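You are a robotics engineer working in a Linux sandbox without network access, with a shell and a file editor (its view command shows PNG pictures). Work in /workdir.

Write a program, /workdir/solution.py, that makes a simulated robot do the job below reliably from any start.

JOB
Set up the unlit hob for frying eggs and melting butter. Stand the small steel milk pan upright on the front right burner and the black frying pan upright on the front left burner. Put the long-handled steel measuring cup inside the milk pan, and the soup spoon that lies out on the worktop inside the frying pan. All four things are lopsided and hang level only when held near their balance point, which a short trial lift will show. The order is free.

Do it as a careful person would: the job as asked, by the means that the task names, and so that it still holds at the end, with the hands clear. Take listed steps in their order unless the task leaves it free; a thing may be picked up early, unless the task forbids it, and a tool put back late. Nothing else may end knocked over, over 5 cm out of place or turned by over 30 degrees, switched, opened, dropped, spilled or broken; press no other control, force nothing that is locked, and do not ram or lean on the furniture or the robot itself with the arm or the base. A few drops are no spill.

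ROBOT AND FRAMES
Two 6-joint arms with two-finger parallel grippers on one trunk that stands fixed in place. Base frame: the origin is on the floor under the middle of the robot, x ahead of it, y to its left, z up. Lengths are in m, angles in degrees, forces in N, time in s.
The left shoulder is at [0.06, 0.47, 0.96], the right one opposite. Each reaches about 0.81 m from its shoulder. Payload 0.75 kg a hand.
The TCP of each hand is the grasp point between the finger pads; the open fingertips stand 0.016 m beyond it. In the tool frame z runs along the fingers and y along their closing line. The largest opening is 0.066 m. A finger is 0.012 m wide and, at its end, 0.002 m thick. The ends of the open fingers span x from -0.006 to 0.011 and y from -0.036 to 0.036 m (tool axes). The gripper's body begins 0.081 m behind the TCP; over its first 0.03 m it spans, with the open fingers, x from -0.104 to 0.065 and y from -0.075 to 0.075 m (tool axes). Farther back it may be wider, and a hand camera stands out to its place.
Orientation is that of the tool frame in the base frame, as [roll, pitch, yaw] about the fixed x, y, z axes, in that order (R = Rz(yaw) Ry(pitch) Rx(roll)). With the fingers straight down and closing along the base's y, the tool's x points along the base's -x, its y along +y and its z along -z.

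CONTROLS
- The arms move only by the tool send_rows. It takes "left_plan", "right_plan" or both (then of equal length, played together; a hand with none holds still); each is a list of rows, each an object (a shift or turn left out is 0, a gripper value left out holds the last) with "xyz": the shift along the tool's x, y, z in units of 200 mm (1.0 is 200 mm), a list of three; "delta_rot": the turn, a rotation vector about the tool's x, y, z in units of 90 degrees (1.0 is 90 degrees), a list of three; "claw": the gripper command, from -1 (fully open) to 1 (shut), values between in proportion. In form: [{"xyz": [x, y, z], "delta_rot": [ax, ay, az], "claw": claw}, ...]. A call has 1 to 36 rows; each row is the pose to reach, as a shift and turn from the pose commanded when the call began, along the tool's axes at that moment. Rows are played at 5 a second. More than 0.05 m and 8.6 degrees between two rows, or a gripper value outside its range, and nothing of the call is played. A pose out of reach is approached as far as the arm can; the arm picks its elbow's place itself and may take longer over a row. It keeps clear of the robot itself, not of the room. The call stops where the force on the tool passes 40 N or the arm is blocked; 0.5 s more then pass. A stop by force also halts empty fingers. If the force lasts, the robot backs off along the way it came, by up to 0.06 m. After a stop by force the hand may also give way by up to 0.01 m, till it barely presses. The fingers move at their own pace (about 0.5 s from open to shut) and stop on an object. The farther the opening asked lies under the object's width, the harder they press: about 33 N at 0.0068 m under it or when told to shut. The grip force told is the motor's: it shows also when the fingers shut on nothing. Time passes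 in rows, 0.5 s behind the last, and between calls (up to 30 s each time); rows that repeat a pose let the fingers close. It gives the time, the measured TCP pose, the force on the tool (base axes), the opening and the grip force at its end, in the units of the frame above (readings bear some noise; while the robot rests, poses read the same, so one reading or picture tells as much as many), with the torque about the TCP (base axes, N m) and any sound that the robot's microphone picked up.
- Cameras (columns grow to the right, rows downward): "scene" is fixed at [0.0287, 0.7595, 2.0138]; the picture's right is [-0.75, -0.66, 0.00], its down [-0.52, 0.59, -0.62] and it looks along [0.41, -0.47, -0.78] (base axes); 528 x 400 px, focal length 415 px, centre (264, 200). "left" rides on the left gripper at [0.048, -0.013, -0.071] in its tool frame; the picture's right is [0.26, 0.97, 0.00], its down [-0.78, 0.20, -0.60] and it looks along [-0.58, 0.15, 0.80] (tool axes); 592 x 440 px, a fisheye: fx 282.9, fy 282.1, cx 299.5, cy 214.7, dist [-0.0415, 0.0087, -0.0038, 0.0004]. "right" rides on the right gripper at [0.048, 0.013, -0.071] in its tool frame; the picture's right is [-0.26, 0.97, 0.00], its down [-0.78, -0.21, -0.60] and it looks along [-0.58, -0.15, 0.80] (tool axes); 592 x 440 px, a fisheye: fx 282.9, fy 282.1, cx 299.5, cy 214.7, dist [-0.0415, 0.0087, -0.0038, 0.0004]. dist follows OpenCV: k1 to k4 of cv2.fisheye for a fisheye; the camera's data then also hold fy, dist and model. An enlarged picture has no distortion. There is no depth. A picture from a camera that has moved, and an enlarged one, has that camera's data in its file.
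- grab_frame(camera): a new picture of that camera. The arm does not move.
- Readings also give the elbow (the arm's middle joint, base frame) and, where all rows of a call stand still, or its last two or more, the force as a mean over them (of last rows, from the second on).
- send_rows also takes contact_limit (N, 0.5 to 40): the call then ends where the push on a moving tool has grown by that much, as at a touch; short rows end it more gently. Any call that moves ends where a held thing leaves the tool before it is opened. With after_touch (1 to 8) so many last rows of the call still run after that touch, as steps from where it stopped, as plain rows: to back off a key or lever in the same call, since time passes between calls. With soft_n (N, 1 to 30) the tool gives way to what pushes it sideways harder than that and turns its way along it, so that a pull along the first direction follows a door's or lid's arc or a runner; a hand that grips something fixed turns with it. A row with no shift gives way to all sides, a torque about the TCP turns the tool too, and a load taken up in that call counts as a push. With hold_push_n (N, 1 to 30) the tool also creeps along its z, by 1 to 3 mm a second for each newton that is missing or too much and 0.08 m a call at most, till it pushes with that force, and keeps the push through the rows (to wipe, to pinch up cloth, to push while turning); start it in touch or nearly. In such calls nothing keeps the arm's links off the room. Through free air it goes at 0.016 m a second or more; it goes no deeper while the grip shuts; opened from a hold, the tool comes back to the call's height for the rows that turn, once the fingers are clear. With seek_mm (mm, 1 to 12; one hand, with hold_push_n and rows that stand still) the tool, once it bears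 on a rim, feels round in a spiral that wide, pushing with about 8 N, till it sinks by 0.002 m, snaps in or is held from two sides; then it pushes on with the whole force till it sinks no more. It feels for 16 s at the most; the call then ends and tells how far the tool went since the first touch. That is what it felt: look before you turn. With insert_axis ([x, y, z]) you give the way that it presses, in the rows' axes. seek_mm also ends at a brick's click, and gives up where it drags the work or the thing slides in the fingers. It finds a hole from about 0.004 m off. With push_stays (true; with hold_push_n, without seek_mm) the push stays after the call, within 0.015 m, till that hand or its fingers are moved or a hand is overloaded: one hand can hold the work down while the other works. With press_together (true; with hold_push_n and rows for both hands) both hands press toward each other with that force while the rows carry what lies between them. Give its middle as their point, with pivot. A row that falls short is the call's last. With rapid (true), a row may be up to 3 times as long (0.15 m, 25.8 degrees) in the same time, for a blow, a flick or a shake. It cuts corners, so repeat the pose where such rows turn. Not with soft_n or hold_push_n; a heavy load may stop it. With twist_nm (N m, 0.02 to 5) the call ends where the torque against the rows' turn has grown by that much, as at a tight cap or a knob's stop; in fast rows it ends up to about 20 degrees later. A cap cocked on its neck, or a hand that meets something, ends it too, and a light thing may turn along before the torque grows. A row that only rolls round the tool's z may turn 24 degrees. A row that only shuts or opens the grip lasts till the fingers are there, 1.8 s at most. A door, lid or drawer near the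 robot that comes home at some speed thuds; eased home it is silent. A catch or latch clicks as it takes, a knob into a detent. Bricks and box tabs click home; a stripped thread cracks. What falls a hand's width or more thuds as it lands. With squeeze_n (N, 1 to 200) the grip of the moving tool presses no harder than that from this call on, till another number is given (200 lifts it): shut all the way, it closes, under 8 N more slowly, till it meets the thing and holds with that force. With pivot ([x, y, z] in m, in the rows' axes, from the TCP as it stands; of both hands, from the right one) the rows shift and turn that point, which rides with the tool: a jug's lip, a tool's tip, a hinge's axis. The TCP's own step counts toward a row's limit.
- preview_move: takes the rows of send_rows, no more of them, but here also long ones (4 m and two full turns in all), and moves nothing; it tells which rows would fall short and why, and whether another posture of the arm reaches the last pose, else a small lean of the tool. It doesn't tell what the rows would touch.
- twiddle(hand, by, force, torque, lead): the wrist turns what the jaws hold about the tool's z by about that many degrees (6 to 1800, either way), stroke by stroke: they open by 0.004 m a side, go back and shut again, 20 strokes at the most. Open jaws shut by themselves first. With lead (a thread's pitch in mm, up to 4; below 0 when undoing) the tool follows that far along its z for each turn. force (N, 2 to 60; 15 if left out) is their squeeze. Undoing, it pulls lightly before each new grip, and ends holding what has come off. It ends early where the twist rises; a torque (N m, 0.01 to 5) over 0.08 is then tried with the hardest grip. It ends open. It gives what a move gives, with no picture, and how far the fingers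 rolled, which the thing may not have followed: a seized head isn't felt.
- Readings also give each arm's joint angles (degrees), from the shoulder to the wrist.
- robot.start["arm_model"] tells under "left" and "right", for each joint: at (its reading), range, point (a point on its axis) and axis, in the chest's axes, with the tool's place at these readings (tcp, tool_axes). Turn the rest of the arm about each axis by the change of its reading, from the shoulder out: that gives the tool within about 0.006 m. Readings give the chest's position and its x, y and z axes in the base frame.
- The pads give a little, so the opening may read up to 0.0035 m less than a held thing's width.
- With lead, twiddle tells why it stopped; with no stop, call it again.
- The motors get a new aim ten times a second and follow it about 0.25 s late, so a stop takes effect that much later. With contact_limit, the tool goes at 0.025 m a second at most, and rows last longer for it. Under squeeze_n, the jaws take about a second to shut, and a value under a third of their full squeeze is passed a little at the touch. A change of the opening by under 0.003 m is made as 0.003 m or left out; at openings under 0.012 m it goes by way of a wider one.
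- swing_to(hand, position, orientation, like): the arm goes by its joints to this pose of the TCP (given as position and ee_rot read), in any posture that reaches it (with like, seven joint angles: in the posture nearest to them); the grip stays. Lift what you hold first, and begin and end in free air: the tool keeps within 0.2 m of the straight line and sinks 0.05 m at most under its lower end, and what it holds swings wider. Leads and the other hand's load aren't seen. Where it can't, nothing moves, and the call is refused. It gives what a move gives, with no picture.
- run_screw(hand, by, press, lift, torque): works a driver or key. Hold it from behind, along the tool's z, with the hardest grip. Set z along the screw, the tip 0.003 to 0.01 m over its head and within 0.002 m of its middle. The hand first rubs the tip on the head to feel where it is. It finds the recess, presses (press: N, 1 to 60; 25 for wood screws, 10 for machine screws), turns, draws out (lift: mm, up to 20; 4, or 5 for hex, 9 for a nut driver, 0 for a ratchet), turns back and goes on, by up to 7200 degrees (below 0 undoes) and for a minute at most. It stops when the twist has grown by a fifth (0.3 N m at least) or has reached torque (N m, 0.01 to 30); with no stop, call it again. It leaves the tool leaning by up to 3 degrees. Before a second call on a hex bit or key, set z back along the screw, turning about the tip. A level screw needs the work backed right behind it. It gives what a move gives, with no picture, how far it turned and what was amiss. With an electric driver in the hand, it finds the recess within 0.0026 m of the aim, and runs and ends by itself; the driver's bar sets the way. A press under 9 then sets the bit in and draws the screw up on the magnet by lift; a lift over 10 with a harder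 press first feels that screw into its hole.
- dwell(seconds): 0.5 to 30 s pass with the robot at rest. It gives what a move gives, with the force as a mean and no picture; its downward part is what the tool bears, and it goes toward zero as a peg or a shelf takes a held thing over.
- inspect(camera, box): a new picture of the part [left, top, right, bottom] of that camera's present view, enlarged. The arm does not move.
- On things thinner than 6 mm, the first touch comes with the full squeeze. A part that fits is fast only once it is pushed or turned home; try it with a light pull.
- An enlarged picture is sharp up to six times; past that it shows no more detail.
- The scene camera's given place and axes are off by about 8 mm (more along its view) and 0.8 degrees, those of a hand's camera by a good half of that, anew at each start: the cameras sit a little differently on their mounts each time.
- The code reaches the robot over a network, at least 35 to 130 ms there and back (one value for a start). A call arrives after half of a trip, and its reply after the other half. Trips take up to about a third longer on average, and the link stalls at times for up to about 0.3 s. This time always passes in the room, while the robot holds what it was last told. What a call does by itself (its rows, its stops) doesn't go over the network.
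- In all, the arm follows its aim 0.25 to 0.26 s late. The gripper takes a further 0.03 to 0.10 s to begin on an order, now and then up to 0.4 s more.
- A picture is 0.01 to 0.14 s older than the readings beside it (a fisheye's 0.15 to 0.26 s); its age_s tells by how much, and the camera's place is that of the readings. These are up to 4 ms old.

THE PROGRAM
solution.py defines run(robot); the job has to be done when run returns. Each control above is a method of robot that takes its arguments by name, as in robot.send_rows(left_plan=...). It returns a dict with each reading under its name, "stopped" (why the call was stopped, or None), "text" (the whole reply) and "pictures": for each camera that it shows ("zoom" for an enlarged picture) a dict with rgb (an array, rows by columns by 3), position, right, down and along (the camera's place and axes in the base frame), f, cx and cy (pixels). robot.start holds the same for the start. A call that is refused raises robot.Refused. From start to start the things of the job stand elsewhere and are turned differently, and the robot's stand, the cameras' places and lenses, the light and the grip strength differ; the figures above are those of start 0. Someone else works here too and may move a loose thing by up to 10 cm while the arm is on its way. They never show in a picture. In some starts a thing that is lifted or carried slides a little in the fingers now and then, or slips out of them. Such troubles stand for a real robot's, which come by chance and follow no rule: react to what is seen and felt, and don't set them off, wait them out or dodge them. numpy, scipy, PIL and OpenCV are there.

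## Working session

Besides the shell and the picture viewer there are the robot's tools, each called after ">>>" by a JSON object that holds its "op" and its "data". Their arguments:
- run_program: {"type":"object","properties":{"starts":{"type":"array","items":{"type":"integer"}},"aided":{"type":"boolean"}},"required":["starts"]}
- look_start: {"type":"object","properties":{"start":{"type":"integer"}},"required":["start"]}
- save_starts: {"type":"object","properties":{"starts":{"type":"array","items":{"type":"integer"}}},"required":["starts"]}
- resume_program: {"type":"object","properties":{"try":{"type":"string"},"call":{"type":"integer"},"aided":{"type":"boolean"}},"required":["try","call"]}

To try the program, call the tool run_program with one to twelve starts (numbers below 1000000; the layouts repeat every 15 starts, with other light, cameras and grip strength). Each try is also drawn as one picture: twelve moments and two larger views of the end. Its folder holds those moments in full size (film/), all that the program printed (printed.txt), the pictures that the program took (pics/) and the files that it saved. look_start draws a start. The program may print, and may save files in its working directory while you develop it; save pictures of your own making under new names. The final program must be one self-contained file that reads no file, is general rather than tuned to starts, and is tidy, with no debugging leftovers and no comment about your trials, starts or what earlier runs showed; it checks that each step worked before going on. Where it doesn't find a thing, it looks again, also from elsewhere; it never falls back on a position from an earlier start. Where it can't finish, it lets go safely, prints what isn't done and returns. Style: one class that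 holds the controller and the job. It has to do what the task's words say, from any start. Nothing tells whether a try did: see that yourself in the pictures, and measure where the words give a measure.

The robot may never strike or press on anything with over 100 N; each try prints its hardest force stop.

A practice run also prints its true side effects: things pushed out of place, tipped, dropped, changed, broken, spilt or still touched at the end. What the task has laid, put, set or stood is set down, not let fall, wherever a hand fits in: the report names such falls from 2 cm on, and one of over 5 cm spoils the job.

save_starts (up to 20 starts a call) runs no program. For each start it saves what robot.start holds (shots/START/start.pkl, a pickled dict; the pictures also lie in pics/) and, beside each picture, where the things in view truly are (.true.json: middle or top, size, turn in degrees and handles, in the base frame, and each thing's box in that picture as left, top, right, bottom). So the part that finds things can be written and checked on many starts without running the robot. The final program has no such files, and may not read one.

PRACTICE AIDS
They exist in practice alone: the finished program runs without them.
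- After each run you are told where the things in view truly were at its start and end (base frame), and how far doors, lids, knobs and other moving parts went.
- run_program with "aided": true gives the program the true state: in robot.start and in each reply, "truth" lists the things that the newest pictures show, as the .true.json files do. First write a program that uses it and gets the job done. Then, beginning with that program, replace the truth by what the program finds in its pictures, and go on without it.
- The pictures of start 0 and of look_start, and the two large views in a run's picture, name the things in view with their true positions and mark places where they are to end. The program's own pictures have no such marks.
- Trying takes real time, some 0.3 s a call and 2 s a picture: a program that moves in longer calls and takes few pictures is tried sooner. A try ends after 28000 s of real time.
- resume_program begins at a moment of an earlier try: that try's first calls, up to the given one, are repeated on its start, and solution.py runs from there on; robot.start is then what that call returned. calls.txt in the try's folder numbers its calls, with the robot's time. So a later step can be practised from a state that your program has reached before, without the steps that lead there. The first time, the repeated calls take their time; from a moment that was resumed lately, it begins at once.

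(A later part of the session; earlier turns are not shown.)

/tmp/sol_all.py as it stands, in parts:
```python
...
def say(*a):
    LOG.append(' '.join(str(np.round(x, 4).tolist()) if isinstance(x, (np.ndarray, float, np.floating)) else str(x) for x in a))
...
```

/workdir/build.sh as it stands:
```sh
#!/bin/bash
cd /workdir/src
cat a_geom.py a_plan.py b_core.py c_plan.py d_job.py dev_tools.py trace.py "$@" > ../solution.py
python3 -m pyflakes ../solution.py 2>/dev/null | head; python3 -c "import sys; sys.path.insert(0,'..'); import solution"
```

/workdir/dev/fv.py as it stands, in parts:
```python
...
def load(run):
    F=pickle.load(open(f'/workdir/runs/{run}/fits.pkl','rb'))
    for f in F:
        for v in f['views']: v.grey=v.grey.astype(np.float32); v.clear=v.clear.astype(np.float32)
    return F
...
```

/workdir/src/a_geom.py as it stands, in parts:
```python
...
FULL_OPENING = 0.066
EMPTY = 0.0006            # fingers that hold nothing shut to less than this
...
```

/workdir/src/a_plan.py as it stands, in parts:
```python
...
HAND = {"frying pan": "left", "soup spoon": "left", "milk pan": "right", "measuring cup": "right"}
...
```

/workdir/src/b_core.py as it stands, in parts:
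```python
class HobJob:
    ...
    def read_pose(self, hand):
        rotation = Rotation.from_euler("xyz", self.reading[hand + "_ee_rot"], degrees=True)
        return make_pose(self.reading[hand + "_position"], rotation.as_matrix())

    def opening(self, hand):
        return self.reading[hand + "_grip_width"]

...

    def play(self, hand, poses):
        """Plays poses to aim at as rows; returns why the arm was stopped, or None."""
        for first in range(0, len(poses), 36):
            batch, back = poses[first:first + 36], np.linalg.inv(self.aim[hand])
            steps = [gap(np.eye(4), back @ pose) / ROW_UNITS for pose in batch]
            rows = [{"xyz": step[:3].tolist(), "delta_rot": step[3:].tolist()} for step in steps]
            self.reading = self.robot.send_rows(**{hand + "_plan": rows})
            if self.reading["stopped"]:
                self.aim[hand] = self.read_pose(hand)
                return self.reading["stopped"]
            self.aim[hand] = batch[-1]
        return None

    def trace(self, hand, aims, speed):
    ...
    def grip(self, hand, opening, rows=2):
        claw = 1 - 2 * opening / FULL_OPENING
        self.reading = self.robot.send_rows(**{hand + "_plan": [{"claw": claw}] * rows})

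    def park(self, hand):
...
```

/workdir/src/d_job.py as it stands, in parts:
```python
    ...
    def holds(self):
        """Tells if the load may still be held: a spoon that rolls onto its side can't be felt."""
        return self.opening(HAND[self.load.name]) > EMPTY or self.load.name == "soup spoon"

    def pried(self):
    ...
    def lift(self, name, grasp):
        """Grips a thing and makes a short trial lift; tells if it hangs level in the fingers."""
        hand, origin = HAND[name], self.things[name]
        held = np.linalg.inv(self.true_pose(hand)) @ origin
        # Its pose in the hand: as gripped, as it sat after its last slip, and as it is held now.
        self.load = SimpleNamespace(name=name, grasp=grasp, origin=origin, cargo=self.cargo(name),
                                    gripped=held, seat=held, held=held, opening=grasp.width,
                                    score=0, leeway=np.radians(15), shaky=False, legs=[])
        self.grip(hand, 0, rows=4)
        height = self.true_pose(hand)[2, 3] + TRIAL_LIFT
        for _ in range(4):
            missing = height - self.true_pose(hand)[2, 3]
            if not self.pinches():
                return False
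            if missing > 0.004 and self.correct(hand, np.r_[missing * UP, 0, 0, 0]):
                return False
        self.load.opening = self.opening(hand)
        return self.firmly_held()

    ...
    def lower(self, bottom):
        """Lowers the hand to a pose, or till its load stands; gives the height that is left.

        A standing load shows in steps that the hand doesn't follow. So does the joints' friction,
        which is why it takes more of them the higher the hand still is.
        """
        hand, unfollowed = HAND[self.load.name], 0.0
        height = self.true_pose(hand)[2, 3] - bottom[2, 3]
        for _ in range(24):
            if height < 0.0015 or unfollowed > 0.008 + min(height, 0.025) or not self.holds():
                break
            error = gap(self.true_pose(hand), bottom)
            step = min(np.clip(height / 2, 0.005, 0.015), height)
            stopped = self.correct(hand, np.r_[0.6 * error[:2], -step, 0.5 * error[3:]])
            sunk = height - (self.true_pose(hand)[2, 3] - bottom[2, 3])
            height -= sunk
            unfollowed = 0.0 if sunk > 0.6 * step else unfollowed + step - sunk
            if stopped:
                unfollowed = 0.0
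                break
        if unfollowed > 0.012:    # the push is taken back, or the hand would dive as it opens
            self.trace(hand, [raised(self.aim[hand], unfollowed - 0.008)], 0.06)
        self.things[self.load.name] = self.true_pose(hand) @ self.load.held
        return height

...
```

```bash
cd /workdir && grep -n "stopped" runs/035_start76/say.txt | cut -c1-420; n=$(grep -n "stopped" runs/035_start76/say.txt | head -1 | cut -d: -f1); sed -n "$((n-16)),$((n+14))p" runs/035_start76/say.txt | cut -c1-300
```

```text
253:      play 2 #230 t 257 at [0.4958, -0.5419, 0.9715] lag [0.0 0.0 0.0 | 0.0 0.0 0.0] F [-10.1, 1.3, -4.3] open 0.0042 stopped in row 2 (right hand): the force on the tool passed its limit at 40 N (the readings are from after the stop); the commanded pose is now the measured one
      play 3 #215 t 242 at [0.4824, -0.587, 0.964] lag [3.3 -1.5 23.2 | -0.7 -3.1 0.0] F [-4.3, 0.0, -11.9] open 0.0040 
      play 1 #216 t 243 at [0.4829, -0.5875, 0.9727] lag [2.9 -1.0 26.2 | -0.7 -3.5 0.0] F [-0.7, -1.2, -14.0] open 0.0040 
  < firmly_held milk pan ok [0.49, 0.44, 0.5, 0.25, 0.17, 0.4, 0.32, 0.39, 0.2, 0.33, 0.15, 0.24, 0.14] #218 err [-2.6, 1.5, -0.1] yaw 0.3 tilt 3.1/3 truth [0.47, -0.536, 0.981, 153.0, 0.923, 1.039] slide -3 droop [1.0, 0.0, -0.0] cpu 1.3
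  < lift milk pan ok [] #218 err [-2.6, 1.5, -0.1] yaw 0.3 tilt 3.1/3 truth [0.47, -0.536, 0.981, 153.0, 0.923, 1.039] slide -3 droop [1.0, 0.0, -0.0] cpu 1.3
 > carry milk pan
      play 4 #219 t 246 at [0.4866, -0.5564, 0.9854] lag [2.5 0.4 25.0 | -0.7 -3.6 0.1] F [0.6, -0.7, -13.2] open 0.0040 
  < firmly_held milk pan ok [0.45, 0.42, 0.39, 0.27, 0.17, 0.32, 0.37, 0.36, 0.14, 0.15, 0.1, 0.19, 0.03] #221 err [-2.6, 1.1, 1.1] yaw -0.5 tilt 0.8/1 truth [0.47, -0.505, 0.992, 157.0, 0.94, 1.044] slide -4 droop [1.0, -0.0, -0.0] cpu 1.3
      play 3 #222 t 248 at [0.4922, -0.5406, 1.0178] lag [1.7 0.5 23.7 | -0.2 -3.2 0.2] F [-0.4, -1.1, -9.9] open 0.0134 
  < firmly_held milk pan FAIL [0.16, 0.18, 0.25, 0.17, 0.25, 0.19, 0.1, 0.19, 0.22, 0.2, 0.2, 0.19, 0.2, 0.14, 0.2, 0.3, 0.14, 0.14, 0.16, 0.27] #224 err [-6.1, 3.5, 45.8] yaw 8.5 tilt 0.6/21 truth [0.477, -0.492, 0.98, 150.0, 0.901, 1.059] slide -4 droop [1.0, -0.0, -0.0] cpu 1.9
  < carry milk pan FAIL [] #224 err [-6.1, 3.5, 45.8] yaw 8.5 tilt 0.6/21 truth [0.477, -0.492, 0.98, 150.0, 0.901, 1.059] slide -4 droop [1.0, -0.0, -0.0] cpu 3.3
 > give_up_load milk pan
      play 3 #225 t 252 at [0.4926, -0.5413, 1.0113] lag [1.1 1.3 3.7 | -0.1 -0.5 0.4] F [6.4, -0.7, 7.7] open 0.0055 
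      play 2 #226 t 253 at [0.4922, -0.541, 1.0017] lag [1.1 1.5 -1.7 | -0.1 0.1 0.3] F [0.9, -1.3, 8.9] open 0.0061 
      play 2 #227 t 254 at [0.4934, -0.5408, 0.9866] lag [-0.2 1.6 -1.6 | -0.3 0.2 0.5] F [1.5, -1.4, 8.1] open 0.0063 
      play 2 #228 t 255 at [0.4948, -0.5425, 0.9788] lag [-2.2 3.5 -10.3 | 0.6 1.3 0.1] F [6.8, -1.8, 20.4] open 0.0059 
      play 2 #229 t 256 at [0.4956, -0.5426, 0.9748] lag [-4.6 4.8 -21.3 | 1.0 2.7 -0.2] F [6.8, -1.7, 30.4] open 0.0046 
      play 2 #230 t 257 at [0.4958, -0.5419, 0.9715] lag [0.0 0.0 0.0 | 0.0 0.0 0.0] F [-10.1, 1.3, -4.3] open 0.0042 stopped in row 2 (right hand): the force on the tool passed its limit at 40 N (the readings are from after the stop); the commanded pose is now the measured one
  < give_up_load milk pan ok [] #230 err [-10.6, -5.7, 19.4] yaw 8.3 tilt 3.3/0 truth [0.485, -0.484, 0.959, 150.0, 0.91, 1.008] slide -4 droop [1.0, -0.0, -0.0] cpu 0.0
  before opening milk pan [0.485, -0.484, 0.959] 150.0 tilt 0 #231 t 257 at [0.4958, -0.5419, 0.9715] lag [0.0 0.0 0.0 | 0.0 0.0 0.0] F [-10.1, 1.3, -4.3] open 0.0042
  before opening measuring cup [0.399, -0.783, 0.936] 104.0 tilt 0 #231 t 257 at [0.4958, -0.5419, 0.9715] lag [0.0 0.0 0.0 | 0.0 0.0 0.0] F [-10.1, 1.3, -4.3] open 0.0042
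      grip 0.028 #232 t 259 at [0.4959, -0.5418, 0.9718] lag [-0.1 -0.1 -0.3 | 0.0 0.0 0.1] F [-5.9, 1.0, -2.2] open 0.0281
      play 7 #233 t 261 at [0.4861, -0.527, 1.0323] lag [-1.0 1.0 13.6 | 0.3 -1.5 0.0] F [1.1, -0.7, -9.1] open 0.0281 
  < try_to_place milk pan FAIL [] #233 err [-10.6, -5.7, 19.4] yaw 8.3 tilt 3.3/0 truth [0.485, -0.484, 0.959, 150.0, 0.91, 1.008]  cpu 5.3
 > look_for milk pan
      grip 0.066 #234 t 262 at [0.4864, -0.5269, 1.0349] lag [-1.3 0.9 11.0 | 0.3 -1.5 0.1] F [-0.1, -0.2, -7.5] open 0.0659
      play 9 #235 t 264 at [0.396, -0.431, 1.1178] lag [-4.8 1.5 4.2 | 0.5 -0.5 0.3] F [14.5, 1.1, 6.9] open 0.0659 
    fix 6 [-0.6 -0.4 -0.2 | -0.1 -0.1 -0.4] mount [6.9 -2.0 -8.5 | -0.1 -0.4 0.1]
      play 12 #237 t 268 at [0.385, -0.5442, 1.1229] lag [0.3 -0.3 -1.0 | 0.0 0.1 -0.3] F [3.8, 0.2, 4.9] open 0.0659 
    fix 7 [0.9 -0.6 0.1 | -0.0 0.1 -0.7] mount [6.8 -2.4 -8.6 | -0.1 -0.4 0.1]
  < search milk pan ok [[0.6, 0.22, 0.22], [0.27, 0.27, 0.24]] #239 err [-2.9, 2.7, -0.0] yaw -0.4 tilt 0.0/0 truth [0.485, -0.484, 0.959, 150.0, 0.91, 1.008]  cpu 2.2
  < look_for milk pan ok [] #239 err [-2.9, 2.7, -0.0] yaw -0.4 tilt 0.0/0 truth [0.485, -0.484, 0.959, 150.0, 0.91, 1.008]  cpu 3.2
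```

```bash
cd /workdir && grep -h "held thing left" runs/*/say.txt | cut -c1-200 | wc -l; grep -l "held thing left" runs/*/say.txt | wc -l; for f in $(grep -l "held thing left" runs/0[23]*/say.txt); do echo == $f; grep -B3 -A3 "held thing left" $f | cut -c1-230; done | head -150
```

```text
8
7
== runs/032_start62/say.txt
  < firmly_held milk pan FAIL [0.05, 0.05, 0.04, 0.03, 0.02, 0.04, 0.03, -0.01, 0.1, 0.15, 0.09, 0.14, 0.03] #172 err [5.2, 0.4, 61.1] yaw -10.1 tilt 0.8/30 truth [0.537, -0.475, 0.978, -24.0, 0.887, 1.068] slide 0 droop [3.0, 1.0
  < carry milk pan FAIL [] #172 err [5.2, 0.4, 61.1] yaw -10.1 tilt 0.8/30 truth [0.537, -0.475, 0.978, -24.0, 0.887, 1.068] slide 0 droop [3.0, 1.0, 3.0] cpu 1.6
 > give_up_load milk pan
      play 5 #173 t 187 at [0.4665, -0.4997, 1.0569] lag [0.0 0.0 0.0 | 0.0 0.0 0.0] F [-2.1, 0.3, -1.8] open 0.0000 stopped in row 5 (right hand): the held thing left the tool; the commanded pose is now the measured one
  < give_up_load milk pan ok [] #173 err [6.0, 6.3, 103.5] yaw -5.7 tilt 0.9/0 truth [0.527, -0.493, 0.959, -19.0, 0.91, 1.008] slide 0 droop [3.0, 1.0, 3.0] cpu 0.0
  before opening milk pan [0.527, -0.493, 0.959] -19.0 tilt 0 #174 t 187 at [0.4665, -0.4997, 1.0569] lag [0.0 0.0 0.0 | 0.0 0.0 0.0] F [-2.1, 0.3, -1.8] open 0.0000
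  before opening measuring cup [0.468, -0.691, 0.936] -145.0 tilt 0 #174 t 187 at [0.4665, -0.4997, 1.0569] lag [0.0 0.0 0.0 | 0.0 0.0 0.0] F [-2.1, 0.3, -1.8] open 0.0000
== runs/035_start82/say.txt
  < reach soup spoon ok [] #112 err [0.0, -1.2, -1.4] yaw -0.3 tilt 0.0/0 truth [0.367, 0.53, 0.919, 86.0, 0.91, 0.928]  cpu 0.3
 > lift soup spoon
      grip 0 #113 t 119 at [0.3605, 0.5349, 0.9302] lag [0.7 0.7 -0.5 | -0.0 -0.0 -0.2] F [1.9, -3.6, 8.5] open 0.0048
      play 3 #114 t 121 at [0.3598, 0.5345, 0.9489] lag [0.0 0.0 0.0 | 0.0 0.0 0.0] F [-1.6, 1.9, -3.1] open 0.0000 stopped in row 3 (left hand): the held thing left the tool; the commanded pose is now the measured one
  < lift soup spoon FAIL [] #114 err [3.0, 3.8, -1.4] yaw 0.7 tilt 0.0/4 truth [0.364, 0.525, 0.919, 85.0, 0.909, 0.93] slide 0 droop [0.0, 0.0, 0.0] cpu 0.0
 > give_up_load soup spoon
      play 2 #115 t 122 at [0.3599, 0.5349, 0.9441] lag [-2.4 0.1 -8.0 | -0.1 1.1 0.1] F [3.8, -2.8, 11.5] open 0.0000 
```

```bash
cd /workdir && for f in $(grep -l "held thing left" runs/*/say.txt); do echo == $f; grep -B2 -A4 "held thing left" $f | cut -c1-250; done | head -90; grep -l "held thing left" runs/*/calls.txt | wc -l; head -5 runs/035_start82/calls.txt | cut -c1-300
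```

```text
== runs/007_start2/say.txt
  < lift measuring cup ok [] #152 err [4.6, 5.4, 13.5] yaw -0.5 tilt 0.6/4 truth [0.465, -0.696, 0.941, -141.0, 0.909, 0.973] cpu 0.0
 > carry measuring cup
      play 30 #153 t 172 at [0.4233, -0.7286, 1.0052] lag [0.0 0.0 0.0 | 0.0 0.0 0.0] F [-4.6, 7.8, -2.9] open 0.0000 stopped in row 5 (right hand): the held thing left the tool; the commanded pose is now the measured one
  < carry measuring cup FAIL [] #153 err [12.6, -4.7, 18.5] yaw 13.5 tilt 0.6/0 truth [0.457, -0.686, 0.936, -155.0, 0.91, 0.962] cpu 0.1
  before opening milk pan [0.585, -0.333, 1.006] -87.0 tilt 0 #154 t 172 at [0.4233, -0.7286, 1.0052] lag [0.0 0.0 0.0 | 0.0 0.0 0.0] F [-4.6, 7.8, -2.9] open 0.0000
  before opening measuring cup [0.457, -0.686, 0.936] -155.0 tilt 0 #154 t 172 at [0.4233, -0.7286, 1.0052] lag [0.0 0.0 0.0 | 0.0 0.0 0.0] F [-4.6, 7.8, -2.9] open 0.0000
      grip 0.038 #155 t 173 at [0.4231, -0.7287, 1.0053] lag [0.2 0.1 -0.1 | 0.0 0.0 0.0] F [-2.5, 4.7, -2.2] open 0.0380
== runs/008_start20/say.txt
  < lift milk pan ok [] #118 err [-0.2, 1.2, 0.5] yaw -0.9 tilt 1.7/2 truth [0.447, -0.513, 0.977, -9.0, 0.923, 1.03] cpu 0.2
 > carry milk pan
      play 25 #119 t 142 at [0.4834, -0.3156, 1.0368] lag [0.0 0.0 0.0 | 0.0 0.0 0.0] F [10.0, 3.5, 5.8] open 0.0000 stopped in row 24 (right hand): the held thing left the tool; the commanded pose is now the measured one
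  < carry milk pan FAIL [] #119 err [64.3, -104.4, 6.5] yaw 7.1 tilt 1.7/5 truth [0.384, -0.334, 0.971, -17.0, 0.908, 1.033] cpu 0.1
  before opening milk pan [0.384, -0.334, 0.971] -17.0 tilt 5 #120 t 142 at [0.4834, -0.3156, 1.0368] lag [0.0 0.0 0.0 | 0.0 0.0 0.0] F [10.0, 3.5, 5.8] open 0.0000
  before opening measuring cup [0.434, -0.747, 0.936] 12.0 tilt 0 #120 t 142 at [0.4834, -0.3156, 1.0368] lag [0.0 0.0 0.0 | 0.0 0.0 0.0] F [10.0, 3.5, 5.8] open 0.0000
      grip 0.028 #121 t 144 at [0.4831, -0.3151, 1.0366] lag [0.3 -0.5 0.1 | -0.1 -0.1 0.0] F [1.8, 2.1, 1.5] open 0.0279
--
  < lift frying pan ok [] #290 err [-7.5, 75.8, 2.5] yaw 6.2 tilt 3.3/3 truth [0.549, 0.323, 1.001, 70.0, 0.954, 1.049] cpu 0.2
 > carry frying pan
      play 7 #291 t 330 at [0.4718, 0.2845, 1.0245] lag [0.0 0.0 0.0 | 0.0 0.0 0.0] F [-4.7, 0.8, -3.2] open 0.0000 stopped in row 7 (left hand): the held thing left the tool; the commanded pose is now the measured one
  < carry frying pan FAIL [] #291 err [-8.8, 123.8, 9.5] yaw -5.8 tilt 3.3/1 truth [0.55, 0.275, 0.994, 82.0, 0.952, 1.036] cpu 0.1
  before opening frying pan [0.55, 0.275, 0.994] 82.0 tilt 1 #292 t 330 at [0.4718, 0.2845, 1.0245] lag [0.0 0.0 0.0 | 0.0 0.0 0.0] F [-4.7, 0.8, -3.2] open 0.0000
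  before opening soup spoon [0.531, 0.193, 0.971] -68.0 tilt 17 #292 t 330 at [0.4718, 0.2845, 1.0245] lag [0.0 0.0 0.0 | 0.0 0.0 0.0] F [-4.7, 0.8, -3.2] open 0.0000
      grip 0.028 #293 t 332 at [0.4719, 0.2844, 1.0246] lag [-0.1 0.1 -0.1 | 0.1 0.1 -0.0] F [-3.4, 0.7, -3.0] open 0.0279
== runs/010_start16/say.txt
  < lift frying pan ok [] #41 err [2.1, -0.4, 0.8] yaw 0.1 tilt 4.5/5 truth [0.548, 0.498, 0.965, 90.0, 0.91, 1.02] slide -1 droop [-3.0, -0.0, -1.0] cpu 0.2
 > carry frying pan
      play 3 #42 t 44 at [0.5017, 0.4857, 0.9754] lag [0.0 0.0 0.0 | 0.0 0.0 0.0] F [-6.2, -1.8, -2.9] open 0.0000 stopped in row 3 (left hand): the held thing left the tool; the commanded pose is now the measured one
  < carry frying pan FAIL [] #42 err [-1.9, 23.6, 17.8] yaw -1.9 tilt 4.5/0 truth [0.552, 0.474, 0.948, 92.0, 0.91, 0.986] slide -1 droop [-3.0, -0.0, -1.0] cpu 0.1
 > give_up_load frying pan
  < give_up_load frying pan ok [] #42 err [-3.8, 7.7, 44.3] yaw -2.9 tilt 4.3/0 truth [0.552, 0.474, 0.948, 92.0, 0.91, 0.986] slide -1 droop [-3.0, -0.0, -1.0] cpu 0.0
  before opening frying pan [0.552, 0.474, 0.948] 92.0 tilt 0 #43 t 44 at [0.5017, 0.4857, 0.9754] lag [0.0 0.0 0.0 | 0.0 0.0 0.0] F [-6.2, -1.8, -2.9] open 0.0000
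== runs/011_start33/say.txt
  < lift milk pan ok [] #153 err [2.3, 2.5, -4.0] yaw 0.3 tilt 2.8/3 truth [0.389, -0.532, 0.985, -172.0, 0.929, 1.041] slide 3 droop [1.0, -2.0, -3.0] cpu 0.1
 > carry milk pan
      play 3 #154 t 162 at [0.4356, -0.5798, 1.0304] lag [0.0 0.0 0.0 | 0.0 0.0 0.0] F [-2.5, 1.9, -3.1] open 0.0000 stopped in row 3 (right hand): the held thing left the tool; the commanded pose is now the measured one
  < carry milk pan FAIL [] #154 err [-2.7, 29.5, 22.0] yaw -2.7 tilt 2.8/0 truth [0.394, -0.559, 0.959, -169.0, 0.91, 1.008] slide 3 droop [1.0, -2.0, -3.0] cpu 0.1
 > give_up_load milk pan
  < give_up_load milk pan ok [] #154 err [-2.5, 29.5, 78.0] yaw -5.4 tilt 2.7/0 truth [0.394, -0.559, 0.959, -169.0, 0.91, 1.008] slide 3 droop [1.0, -2.0, -3.0] cpu 0.0
  before opening milk pan [0.394, -0.559, 0.959] -169.0 tilt 0 #155 t 162 at [0.4356, -0.5798, 1.0304] lag [0.0 0.0 0.0 | 0.0 0.0 0.0] F [-2.5, 1.9, -3.1] open 0.0000
== runs/011_start34/say.txt
  < lift frying pan ok [] #43 err [-7.6, 0.7, 1.4] yaw 4.9 tilt 0.9/2 truth [0.526, 0.515, 0.97, 88.0, 0.928, 1.012] slide 0 droop [1.0, -1.0, -0.0] cpu 0.2
 > carry frying pan
      play 3 #44 t 48 at [0.4508, 0.5379, 1.0131] lag [0.0 0.0 0.0 | 0.0 0.0 0.0] F [-1.9, -0.1, -0.5] open 0.0000 stopped in row 3 (left hand): the held thing left the tool; the commanded pose is now the measured one
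  < carry frying pan FAIL [] #44 err [-10.6, 1.7, 23.4] yaw 4.9 tilt 0.9/0 truth [0.529, 0.514, 0.948, 88.0, 0.91, 0.986] slide 0 droop [1.0, -1.0, -0.0] cpu 0.0
 > give_up_load frying pan
  < give_up_load frying pan ok [] #44 err [-5.2, 9.1, 78.3] yaw 4.4 tilt 0.1/0 truth [0.529, 0.514, 0.948, 88.0, 0.91, 0.986] slide 0 droop [1.0, -1.0, -0.0] cpu 0.0
  before opening frying pan [0.529, 0.514, 0.948] 88.0 tilt 0 #45 t 48 at [0.4508, 0.5379, 1.0131] lag [0.0 0.0 0.0 | 0.0 0.0 0.0] F [-1.9, -0.1, -0.5] open 0.0000
== runs/032_start62/say.txt
  < carry milk pan FAIL [] #172 err [5.2, 0.4, 61.1] yaw -10.1 tilt 0.8/30 truth [0.537, -0.475, 0.978, -24.0, 0.887, 1.068] slide 0 droop [3.0, 1.0, 3.0] cpu 1.6
 > give_up_load milk pan
      play 5 #173 t 187 at [0.4665, -0.4997, 1.0569] lag [0.0 0.0 0.0 | 0.0 0.0 0.0] F [-2.1, 0.3, -1.8] open 0.0000 stopped in row 5 (right hand): the held thing left the tool; the commanded pose is now the measured one
  < give_up_load milk pan ok [] #173 err [6.0, 6.3, 103.5] yaw -5.7 tilt 0.9/0 truth [0.527, -0.493, 0.959, -19.0, 0.91, 1.008] slide 0 droop [3.0, 1.0, 3.0] cpu 0.0
  before opening milk pan [0.527, -0.493, 0.959] -19.0 tilt 0 #174 t 187 at [0.4665, -0.4997, 1.0569] lag [0.0 0.0 0.0 | 0.0 0.0 0.0] F [-2.1, 0.3, -1.8] open 0.0000
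  before opening measuring cup [0.468, -0.691, 0.936] -145.0 tilt 0 #174 t 187 at [0.4665, -0.4997, 1.0569] lag [0.0 0.0 0.0 | 0.0 0.0 0.0] F [-2.1, 0.3, -1.8] open 0.0000
      grip 0.028 #175 t 188 at [0.4665, -0.4997, 1.0569] lag [0.0 0.0 0.0 | 0.0 0.0 0.0] F [-1.7, 1.6, -1.4] open 0.0281
== runs/035_start82/say.txt
 > lift soup spoon
      grip 0 #113 t 119 at [0.3605, 0.5349, 0.9302] lag [0.7 0.7 -0.5 | -0.0 -0.0 -0.2] F [1.9, -3.6, 8.5] open 0.0048
      play 3 #114 t 121 at [0.3598, 0.5345, 0.9489] lag [0.0 0.0 0.0 | 0.0 0.0 0.0] F [-1.6, 1.9, -3.1] open 0.0000 stopped in row 3 (left hand): the held thing left the tool; the commanded pose is now the measured one
  < lift soup spoon FAIL [] #114 err [3.0, 3.8, -1.4] yaw 0.7 tilt 0.0/4 truth [0.364, 0.525, 0.919, 85.0, 0.909, 0.93] slide 0 droop [0.0, 0.0, 0.0] cpu 0.0
 > give_up_load soup spoon
      play 2 #115 t 122 at [0.3599, 0.5349, 0.9441] lag [-2.4 0.1 -8.0 | -0.1 1.1 0.1] F [3.8, -2.8, 11.5] open 0.0000 
      play 1 #116 t 123 at [0.363, 0.5352, 0.9432] lag [-5.6 -0.2 -14.6 | -0.6 2.5 0.7] F [5.6, -4.5, 23.8] open 0.0000 
0
1 2.0 s swing_to
2 4.4 s swing_to
3 6.0 s swing_to
4 8.5 s swing_to
5 8.6 s grab_frame
```

```bash
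cd /workdir && grep -h "firmly_held soup spoon" -B1 runs/*/say.txt | grep "open 0.000" | wc -l; for f in runs/*/say.txt; do if grep "firmly_held soup spoon" -B1 $f | grep -q "open 0.000"; then echo == $f; grep -n "> lift soup spoon" -A26 $f | cut -c1-220 | head -40; fi; done | head -130
```

```text
1
== runs/014_start52/say.txt
241: > lift soup spoon
242-      grip 0 #225 t 268 at [0.3532, 0.5689, 0.928] lag [-6.7 4.5 -10.1 | -0.2 2.5 1.3] F [-3.7, -5.6, 13.2] open 0.0037
243-      play 3 #226 t 269 at [0.3465, 0.573, 0.9389] lag [0.9 -0.1 9.8 | 0.1 -1.1 0.3] F [1.1, -0.6, -8.9] open 0.0034 
244-      play 2 #227 t 270 at [0.3473, 0.5733, 0.9533] lag [0.4 -0.4 9.5 | 0.1 -1.1 0.2] F [1.2, 0.9, -8.0] open 0.0034 
245-  < firmly_held soup spoon ok [] #227 err [-1.9, 0.7, -8.6] yaw -2.2 tilt 18.3/32 truth [0.361, 0.57, 0.947, 90.0, 0.927, 0.967] slide 0 droop [0.0, 0.0, 0.0] cpu 0.0
246-  < lift soup spoon ok [] #227 err [-1.9, 0.7, -8.6] yaw -2.2 tilt 18.3/32 truth [0.361, 0.57, 0.947, 90.0, 0.927, 0.967] slide 0 droop [0.0, 0.0, 0.0] cpu 0.0
247- > carry soup spoon
248-      play 6 #228 t 272 at [0.3416, 0.5731, 0.9688] lag [-1.9 0.5 4.7 | 0.1 -1.0 0.0] F [13.0, -3.2, -0.4] open 0.0034 
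249-  < firmly_held soup spoon ok [] #228 err [0.3, 1.3, -7.9] yaw -3.1 tilt 0.1/18 truth [0.358, 0.569, 0.961, 91.0, 0.944, 0.979] slide 0 droop [0.0, 0.0, 0.0] cpu 0.0
250-      play 3 #229 t 273 at [0.3508, 0.5454, 0.9717] lag [2.0 -3.0 8.1 | -0.3 -1.2 -0.3] F [1.4, 0.2, -7.9] open 0.0032 
251-  < firmly_held soup spoon ok [] #229 err [1.2, 0.8, -9.0] yaw -4.1 tilt 0.4/23 truth [0.365, 0.542, 0.965, 85.0, 0.947, 0.982] slide 0 droop [0.0, 0.0, 0.0] cpu 0.0
252-      play 3 #230 t 274 at [0.3648, 0.5152, 0.9794] lag [1.4 -3.1 6.9 | -0.6 -0.9 -0.2] F [-1.8, 0.8, -7.9] open 0.0000 
253-  < firmly_held soup spoon FAIL [] #230 err [-9.1, 31.7, -23.0] yaw -4.1 tilt 0.4/87 truth [0.375, 0.511, 0.979, 85.0, 0.949, 1.009] slide 0 droop [0.0, 0.0, 0.0] cpu 0.0
254-  < carry soup spoon FAIL [] #230 err [-9.1, 31.7, -23.0] yaw -4.1 tilt 0.4/87 truth [0.375, 0.511, 0.979, 85.0, 0.949, 1.009] slide 0 droop [0.0, 0.0, 0.0] cpu 0.1
255- > give_up_load soup spoon
256-  < give_up_load soup spoon ok [] #230 err [4.0, 1.7, -15.3] yaw -11.6 tilt 0.3/87 truth [0.375, 0.511, 0.979, 85.0, 0.949, 1.009] slide 0 droop [0.0, 0.0, 0.0] cpu 0.0
257-  before opening frying pan [0.586, 0.265, 0.995] 89.0 tilt 0 #231 t 274 at [0.3648, 0.5152, 0.9794] lag [1.4 -3.1 6.9 | -0.6 -0.9 -0.2] F [-1.8, 0.8, -7.9] open 0.0000
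258-  before opening soup spoon [0.375, 0.511, 0.979] 85.0 tilt 87 #231 t 274 at [0.3648, 0.5152, 0.9794] lag [1.4 -3.1 6.9 | -0.6 -0.9 -0.2] F [-1.8, 0.8, -7.9] open 0.0000
259-      grip 0.038 #232 t 276 at [0.3653, 0.5143, 0.9801] lag [0.9 -2.2 6.2 | -0.6 -0.8 -0.0] F [5.5, -0.3, -4.1] open 0.0379
260-      play 6 #233 t 277 at [0.3539, 0.4812, 1.0375] lag [0.0 -2.7 7.6 | -0.7 -0.9 -0.1] F [1.6, 1.4, -7.4] open 0.0379 
261-  < try_to_place soup spoon FAIL [] #233 err [46.9, 14.1, 44.7] yaw -27.6 tilt 0.3/13 truth [0.332, 0.499, 0.919, 101.0, 0.904, 0.934]  cpu 0.8
262- > look_for soup spoon
263-      grip 0.066 #234 t 278 at [0.3536, 0.4807, 1.0383] lag [0.3 -2.2 6.8 | -0.8 -1.0 -0.1] F [2.4, 0.2, -7.1] open 0.0660
264-      play 20 #235 t 283 at [0.3092, 0.5295, 1.1215] lag [2.1 -0.3 0.9 | 0.1 0.5 -0.3] F [-10.0, -0.7, -9.7] open 0.0660 
265-    fix 15 [-0.0 0.4 -0.9 | -0.1 -0.3 0.1] mount [0.1 -0.8 -6.3 | 0.2 -0.1 0.1]
266-      play 12 #237 t 287 at [0.3149, 0.478, 1.1263] lag [3.0 -1.4 -4.4 | -0.2 0.7 0.3] F [1.0, 1.3, 5.8] open 0.0660 
267-    fix 16 [0.1 -0.3 1.8 | 0.0 -0.1 0.0] mount [0.1 -0.8 -6.3 | 0.2 -0.1 0.1]
```

```bash
cd /workdir && cat > dev/t57.py <<'EOF'
import glob, re, numpy as np
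rows = []
for f in sorted(glob.glob('runs/0*/say.txt')):
    run = int(f.split('/')[1][:3])
    if run < 14: continue
    L = open(f).read().split('\n'); cur = None
    for l in L:
        m = re.match(r' > (set_down|give_up_load) (.*)', l)
        if m: cur = (m[1], m[2], []); continue
        if cur and re.match(r'  < (set_down|give_up_load)', l):
            rows.append((f.split('/')[1], *cur, l)); cur = None; continue
        m = re.match(r'\s+play \d+ #(\d+) t \d+ at \[(.*?)\] lag \[(.*?)\|.*F \[(.*?)\]', l)
        if cur and m:
            cur[2].append((float(m[2].split(',')[2]), float(m[3].split()[2]), float(m[4].split(',')[2])))
print(len(rows))
for kind in ('set_down', 'give_up_load'):
    for name in ('frying pan', 'milk pan', 'measuring cup', 'soup spoon'):
        R = [r for r in rows if r[1] == kind and r[2] == name and r[3]]
        if not R: continue
        ml = np.array([min(s[1] for s in r[3]) for r in R]); mf = np.array([max(s[2] for s in r[3]) for r in R])
        air = [s for r in R for s in r[3] if s[0] > min(q[0] for q in r[3]) + 0.008]
        air = np.array(air) if air else np.zeros((1, 3))
        print(kind, name, len(R), 'min lag pct', np.percentile(ml, [0, 5, 25, 50]).round(1), 'max F', np.percentile(mf, [50, 75, 95, 100]).round(1), '| air lag', np.percentile(air[:, 1], [0, 2, 10]).round(1), 'air F', np.percentile(air[:, 2], [90, 98, 100]).round(1))
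for r in rows:
    if r[3] and (min(s[1] for s in r[3]) < -9 or max(s[2] for s in r[3]) > 19):
        print(r[0], r[1], r[2], [(round(1000 * s[0]), round(s[1]), round(s[2])) for s in r[3]][-9:])
EOF
python3 dev/t57.py | cut -c1-260
```

```text
127
set_down frying pan 29 min lag pct [-8.7 -7.5 -4.7  1.2] max F [ 7.6 10.1 15.  16.5] | air lag [3.1 7.7 8.6] air F [3.4 4.2 6.4]
set_down milk pan 29 min lag pct [-10.4  -9.6  -4.8  -2.1] max F [14.2 17.3 20.  23.1] | air lag [3.7 3.9 5.7] air F [4.4 4.8 4.9]
set_down measuring cup 18 min lag pct [-11.2 -10.9  -6.2  -0.8] max F [11.4 12.6 12.7 13.5] | air lag [0.5 4.2 7.1] air F [ 9.8 11.4 12.6]
set_down soup spoon 22 min lag pct [-22.6  -8.8   1.6   4. ] max F [ 7.2  9.6 15.2 18.8] | air lag [-8.9 -5.4  2.5] air F [7.1 7.9 8.9]
give_up_load frying pan 12 min lag pct [-29.2 -22.4 -10.   -1.3] max F [10.6 16.4 30.3 31.1] | air lag [-7.8 -6.   2.9] air F [ 4.8 11.8 13.1]
give_up_load milk pan 7 min lag pct [-21.3 -16.4  -2.6   0. ] max F [ 9.4 15.4 26.2 30.4] | air lag [-2.5 -2.3 -1.4] air F [12.1 14.1 14.2]
give_up_load soup spoon 7 min lag pct [-21.5 -19.   -7.6  -1.8] max F [ 8.7 13.9 26.6 30.2] | air lag [-21.5 -19.8 -13.3] air F [21.3 28.7 30.2]
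014_start49 set_down milk pan [(1013, 9, 5), (1008, 6, 9), (1004, 5, 12), (1003, 0, 15), (1002, -5, 18), (1002, -10, 23)]
014_start50 set_down milk pan [(1028, 10, -11), (1016, 7, 3), (1009, 6, 3), (1003, 7, 6), (1002, 3, 11), (1001, 0, 17), (1001, -3, 18), (1001, -6, 20)]
014_start50 set_down measuring cup [(1040, 9, 6), (1035, 4, 6), (1028, 4, 5), (1025, 2, 9), (1023, -2, 11), (1023, -4, 7), (1023, -6, 13), (1023, -9, 11), (1023, -11, 6)]
014_start51 set_down soup spoon [(1036, 3, 7), (1020, 4, 6), (1005, 2, 6), (993, 0, 11), (992, -7, 15), (991, -13, 18), (991, -18, 14), (991, -23, 19)]
014_start52 set_down measuring cup [(1038, 15, 5), (1032, 10, 1), (1031, 5, 6), (1026, 5, 5), (1025, -1, 8), (1025, -4, 12), (1024, -6, 4), (1023, -8, 5), (1023, -9, 10)]
015_start49 set_down milk pan [(1011, 16, 3), (1009, 12, 9), (1007, 8, 12), (1005, 1, 14), (1004, -4, 20)]
015_start51 set_down milk pan [(1012, 8, 4), (1004, 8, 4), (999, 7, 11), (999, 2, 16), (999, -4, 18), (999, -9, 20)]
020_start52 give_up_load soup spoon [(932, -3, 10), (932, -6, 12), (932, -10, 16), (932, -13, 18)]
031_start1085 set_down milk pan [(1017, 5, 5), (1008, 5, 4), (1002, 5, 10), (1002, 0, 15), (1002, -3, 18), (1002, -7, 20), (1002, -10, 19)]
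032_start41 give_up_load frying pan [(956, 6, 11), (955, -6, 16), (954, -17, 30)]
032_start41 give_up_load frying pan [(1005, 10, 3), (997, 4, 4), (981, 4, 4), (964, 4, 4), (961, -10, 18), (958, -21, 29), (954, -29, 31)]
032_start41 give_up_load frying pan [(996, 3, 5), (980, 3, 5), (964, 3, 6), (951, -1, 10), (945, -6, 12), (940, -8, 13), (937, -10, 13), (933, -11, 12), (931, -11, 16)]
033_start4 give_up_load frying pan [(972, 6, 2), (957, 6, 2), (944, 5, 3), (939, 4, 3), (937, 1, 10), (936, -4, 13), (935, -7, 15), (935, -10, 18), (935, -4, 8)]
035_start76 give_up_load milk pan [(1011, 4, 8), (1002, -2, 9), (987, -2, 8), (979, -10, 20), (975, -21, 30), (972, 0, -4)]
035_start78 set_down milk pan [(1014, 7, 3), (1006, 6, 4), (1000, 6, 4), (999, 3, 15), (999, 0, 14), (998, -2, 14), (998, -5, 12), (998, -7, 19), (998, -2, 10)]
035_start78 set_down measuring cup [(1052, 22, 4), (1037, 6, 7), (1026, 5, 6), (1022, 1, 9), (1022, -2, 9), (1022, -5, 7), (1022, -8, 13), (1022, -11, 8), (1022, -7, 3)]
035_start82 give_up_load soup spoon [(944, -8, 12), (943, -15, 24), (943, -22, 30), (926, -11, 18)]
```

```bash
cd /workdir && python3 - <<'EOF'
import re
def sub(path, old, new):
    s = open(path).read(); assert s.count(old) == 1, (path, old); open(path, 'w').write(s.replace(old, new))

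sub('src/b_core.py', '''    def play(self, hand, poses):
        """Plays poses to aim at as rows; returns why the arm was stopped, or None."""
''', '''    def send(self, hand, rows, aim):
        """Plays rows that end at this aim; returns why the arm was stopped, or None."""
        self.reading = self.robot.send_rows(**{hand + "_plan": rows})
        stopped = self.reading["stopped"]
        self.aim[hand] = self.read_pose(hand) if stopped else aim
        if self.load and stopped and "left the tool" in stopped:
            self.load.dropped = True
        return stopped

    def play(self, hand, poses):
        """Plays poses to aim at as rows; returns why the arm was stopped, or None."""
''')
sub('src/b_core.py', '''            self.reading = self.robot.send_rows(**{hand + "_plan": rows})
            if self.reading["stopped"]:
                self.aim[hand] = self.read_pose(hand)
                return self.reading["stopped"]
            self.aim[hand] = batch[-1]
        return None
''', '''            if self.send(hand, rows, batch[-1]):
                return self.reading["stopped"]
        return None
''')
sub('src/b_core.py', '''        claw = 1 - 2 * opening / FULL_OPENING
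        self.reading = self.robot.send_rows(**{hand + "_plan": [{"claw": claw}] * rows})
''', '''        plan = [{"claw": 1 - 2 * opening / FULL_OPENING}] * rows
        if self.send(hand, plan, self.aim[hand]) and opening > 0:    # a stop halts the fingers too
            self.send(hand, plan, self.aim[hand])
''')
sub('src/d_job.py', '''        return self.opening(HAND[self.load.name]) > EMPTY or self.load.name == "soup spoon"
''', '''        felt = self.opening(HAND[self.load.name]) > EMPTY
        return not self.load.dropped and (felt or self.load.name == "soup spoon")
''')
sub('src/d_job.py', '''                                    score=0, leeway=np.radians(15), shaky=False, legs=[])
''', '''                                    score=0, leeway=np.radians(15), shaky=False, dropped=False,
                                    legs=[])
''')
sub('src/d_job.py', '''        which is why it takes more of them the higher the hand still is.
''', '''        which is why it takes more of them the higher the hand still is, or else a clear push back.
''')
sub('src/d_job.py', '''            if stopped:
                unfollowed = 0.0
                break
''', '''            if stopped:
                unfollowed = 0.0
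                break
            if unfollowed > 0.004 and self.reading[hand + "_contact_force"][2] > PUSH_BACK:
                break
''')
EOF
grep -n "EMPTY\|LEVELLING\|TRIAL_LIFT" src/a_*.py; sed -n 1,110p src/a_geom.py
```

```text
src/a_geom.py:33:EMPTY = 0.0006            # fingers that hold nothing shut to less than this
src/a_plan.py:31:TRIAL_LIFT = 0.025            # its height, at which a load also arrives over its place
src/a_plan.py:34:LEVELLING = np.radians(12)    # the most that the hand turns to set a drooping load level
src/a_plan.py:44:    return TRIAL_LIFT + (SHAPES[HOLDER[name]]["rim"][1] - 0.005 if name in HOLDER else 0)
"""Sets up the hob: the two pans go onto the front burners, the cup and the spoon into them.

The scene camera is calibrated on the hob's grate and maps the worktop's speckle. The hand
cameras locate themselves on that map, which calibrates each arm. Things are found by fitting
outline models to the pictures' edges: before they are gripped, while they hang in the hand
and after they are set down. Poses are 4 x 4 matrices in the base frame, in metres.
"""
from itertools import cycle, product
from types import SimpleNamespace

import cv2
import numpy as np
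from scipy.ndimage import map_coordinates, maximum_filter, maximum_filter1d
from scipy.optimize import least_squares
from scipy.spatial.transform import Rotation

WORKTOP = 0.910           # height of the worktop
GRATE = 0.957             # height of the pan supports
BURNER_SPAN = 0.225       # from the hob's middle line to a front burner
HOB_PLATE = (-0.175, 0.335, 0.345)    # front, back and half width, from between the front burners
COUNTER_FRONT = -0.275    # the worktop's front edge, from the same place

SIDE = {"left": 1, "right": -1}
SHOULDER = {"left": np.array([0.06, 0.47, 0.96]), "right": np.array([0.06, -0.47, 0.96])}
ARM_LINK = 0.303          # upper arm, and forearm
HAND_LENGTH = 0.200       # from the wrist to the TCP
FRICTION = np.radians([0, 0.7, 0.2, 0, 0, 0])    # the least lead that each joint needs to turn
EASY_POSTURE = [0, 0, 0, 90, 0, 90, 0]           # joint angles with the elbow up
ROW_UNITS = np.r_[[0.2] * 3, [np.pi / 2] * 3]    # of a row's shift and turn
ROW_RATE = 5              # rows a second
FINGERTIP = 0.016         # beyond the TCP
FULL_OPENING = 0.066
EMPTY = 0.0006            # fingers that hold nothing shut to less than this
# Sections of a finger, tip first: z, x range, and y range outward from its inner face.
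FINGER = ((0.018, (-0.004, 0.011), (-0.002, 0.004)), (-0.006, (-0.008, 0.014), (-0.002, 0.016)),
          (-0.030, (-0.012, 0.016), (-0.002, 0.028)), (-0.045, (-0.014, 0.020), (-0.002, 0.042)),
          (-0.065, (-0.017, 0.021), (-0.002, 0.044)), (-0.085, (-0.020, 0.022), (-0.002, 0.045)))

MAP_STEP = 0.0015
MAP_CORNER = np.array([0.12, -1.20])
MAP_SIZE = (600, 1600)
UP = np.array([0.0, 0.0, 1.0])

# Each thing is a round bowl with a handle along +x; its origin lies under the bowl's middle.
# rim and floor: (radius, height). handle: (x, height, half width, half thickness) along it.
SHAPES = {
    "frying pan": dict(rim=(0.1227, 0.043), floor=(0.097, 0.004), handle=(
        (0.145, 0.042, 0.0098, 0.007), (0.190, 0.051, 0.0117, 0.008),
        (0.230, 0.059, 0.0133, 0.009), (0.268, 0.066, 0.0129, 0.009))),
    "milk pan": dict(rim=(0.0694, 0.0713), floor=(0.065, 0.003), handle=(
        (0.090, 0.056, 0.0110, 0.009), (0.130, 0.068, 0.0123, 0.010),
        (0.170, 0.079, 0.0150, 0.012), (0.205, 0.090, 0.0140, 0.012))),
    "measuring cup": dict(rim=(0.040, 0.052), floor=(0.0358, 0.0015), handle=(
        (0.046, 0.0513, 0.0088, 0.0005), (0.080, 0.0514, 0.0087, 0.0005),
        (0.116, 0.0516, 0.0105, 0.0005))),
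    "soup spoon": dict(rim=(0.0233, 0.0145), floor=None, handle=(
        (0.028, 0.0160, 0.0032, 0.001), (0.050, 0.0170, 0.0030, 0.001),
        (0.085, 0.0102, 0.0044, 0.001), (0.115, 0.0040, 0.0055, 0.001),
        (0.148, 0.0015, 0.0062, 0.001))),
}
RIM, FLOOR, HANDLE = 0, 1, 2
# Scores of an outline on the pictures' edges.
TRACKED = 0.25            # enough for a thing that is expected right there
FOUND = 0.42              # enough for one that may be anywhere
CERTAIN = 0.55            # no other pose needs to be tried

# The play of a fit along and about three axes: a thing that stands, leans, or hangs in the fingers.
RESTING = (0.02, 0.02, 1e-6, 1e-6, 1e-6, 0.2)
RELATIVE = (0.01, 0.01, 0.001, 1e-6, 1e-6, 0.1)
LEANING = (0.01, 0.01, 0.005, 0.1, 0.1, 0.2)
HANGING = (0.0017, 0.001, 0.0013, 0.018, 0.04, 0.035)
# How a thing may have shifted in the fingers: slid down, pried them apart, drooped between them
# or twisted (degrees).
TWISTS = [(0, 0, 0, twist) for twist in (0, 5, -5, 10, -10)]
SLIPS = [(0, 0, 12, 0), (0, 0, -12, 0), (0.012, 0, 0, 0), (0.024, 0, 0, 0),
         (0, 0, 25, 0), (0, 0, -25, 0), (0, 0, 40, 0), (0, 0, -40, 0)]
PRYING = [(0.004, 8, 0, 0), (0.004, 8, 16, 0), (0.004, 8, -16, 0),
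          (0, 16, 0, 0), (0.008, 16, 0, 0), (0, 24, 0, 0), (0.008, 24, 0, 0)]


# ---------------------------------------------------------------- poses

def make_pose(position=(0, 0, 0), rotation=np.eye(3)):
    pose = np.eye(4)
    pose[:3, :3], pose[:3, 3] = rotation, position
    return pose


def turn(vector):
    return Rotation.from_rotvec(vector).as_matrix()


def level_pose(x, y, z, yaw):
    return make_pose((x, y, z), turn(yaw * UP))


def apply(pose, points):
    return np.asarray(points) @ pose[:3, :3].T + pose[:3, 3]


def nudge(pose, step):
    """The pose shifted by step[:3] and turned about its own origin by step[3:], in base axes."""
    return make_pose(pose[:3, 3] + step[:3], turn(step[3:]) @ pose[:3, :3])


def gap(start, end):
    """The step that nudges start onto end."""
    spin = Rotation.from_matrix(end[:3, :3] @ start[:3, :3].T).as_rotvec()
    return np.r_[end[:3, 3] - start[:3, 3], spin]
```

```bash
cd /workdir && sed -n 22,48p src/a_plan.py
```

```text
# About where each thing balances, from its bowl's middle toward its handle.
BALANCE = {"frying pan": 0.045, "milk pan": 0.035, "measuring cup": 0.025, "soup spoon": 0.045}

# From where a hand looks over its side: x from the worktop's edge, y, z, yaw and lean.
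SURVEY = ((0.0, 0.42, 1.14, 0, 0), (0.0, 0.70, 1.14, 0, 0), (0.11, 0.72, 1.11, -80, 0),
          (0.16, 0.60, 1.10, 0, 30), (0.14, 0.45, 1.12, 80, 15))
SIDESTEPS = (0.0, -0.05, 0.06)    # outward, so that each survey looks from other places

STAND_OFF = 0.065             # from a grasp, where the hand stops to look
TRIAL_LIFT = 0.025            # its height, at which a load also arrives over its place
LEG = 0.04                    # a load is carried this far between two looks at it
MARGIN = 0.018                # and keeps this far from everything
LEVELLING = np.radians(12)    # the most that the hand turns to set a drooping load level
MOST_COST = 14.0              # of a plan that is still carried out


def things_of(hand):
    return [name for name in HAND if HAND[name] == hand]


def hop_height(name):
    """How high over its goal a thing arrives: clear of the support, or of its pan's rim."""
    return TRIAL_LIFT + (SHAPES[HOLDER[name]]["rim"][1] - 0.005 if name in HOLDER else 0)


def leaning_planes(hob, side):
    """The planes in which a thing may lean on the front, the corner or this side of the hob."""
```

```bash
cd /workdir && python3 - <<'EOF'
s = open('src/a_plan.py').read()
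s = s.replace('''MOST_COST = 14.0 ''', '''PUSH_BACK = 17.0              # N; more than the joints' friction makes of a hanging load
MOST_COST = 14.0 ''')
open('src/a_plan.py', 'w').write(s)
EOF
cat > src/prov_spoon.py <<'EOF'

class Provoked(Traced):
    pass
EOF
rm src/prov_spoon.py; ./build.sh; awk 'length > 100' src/a_geom.py src/a_plan.py src/b_core.py src/c_plan.py src/d_job.py | wc -l
```

```text
0
```

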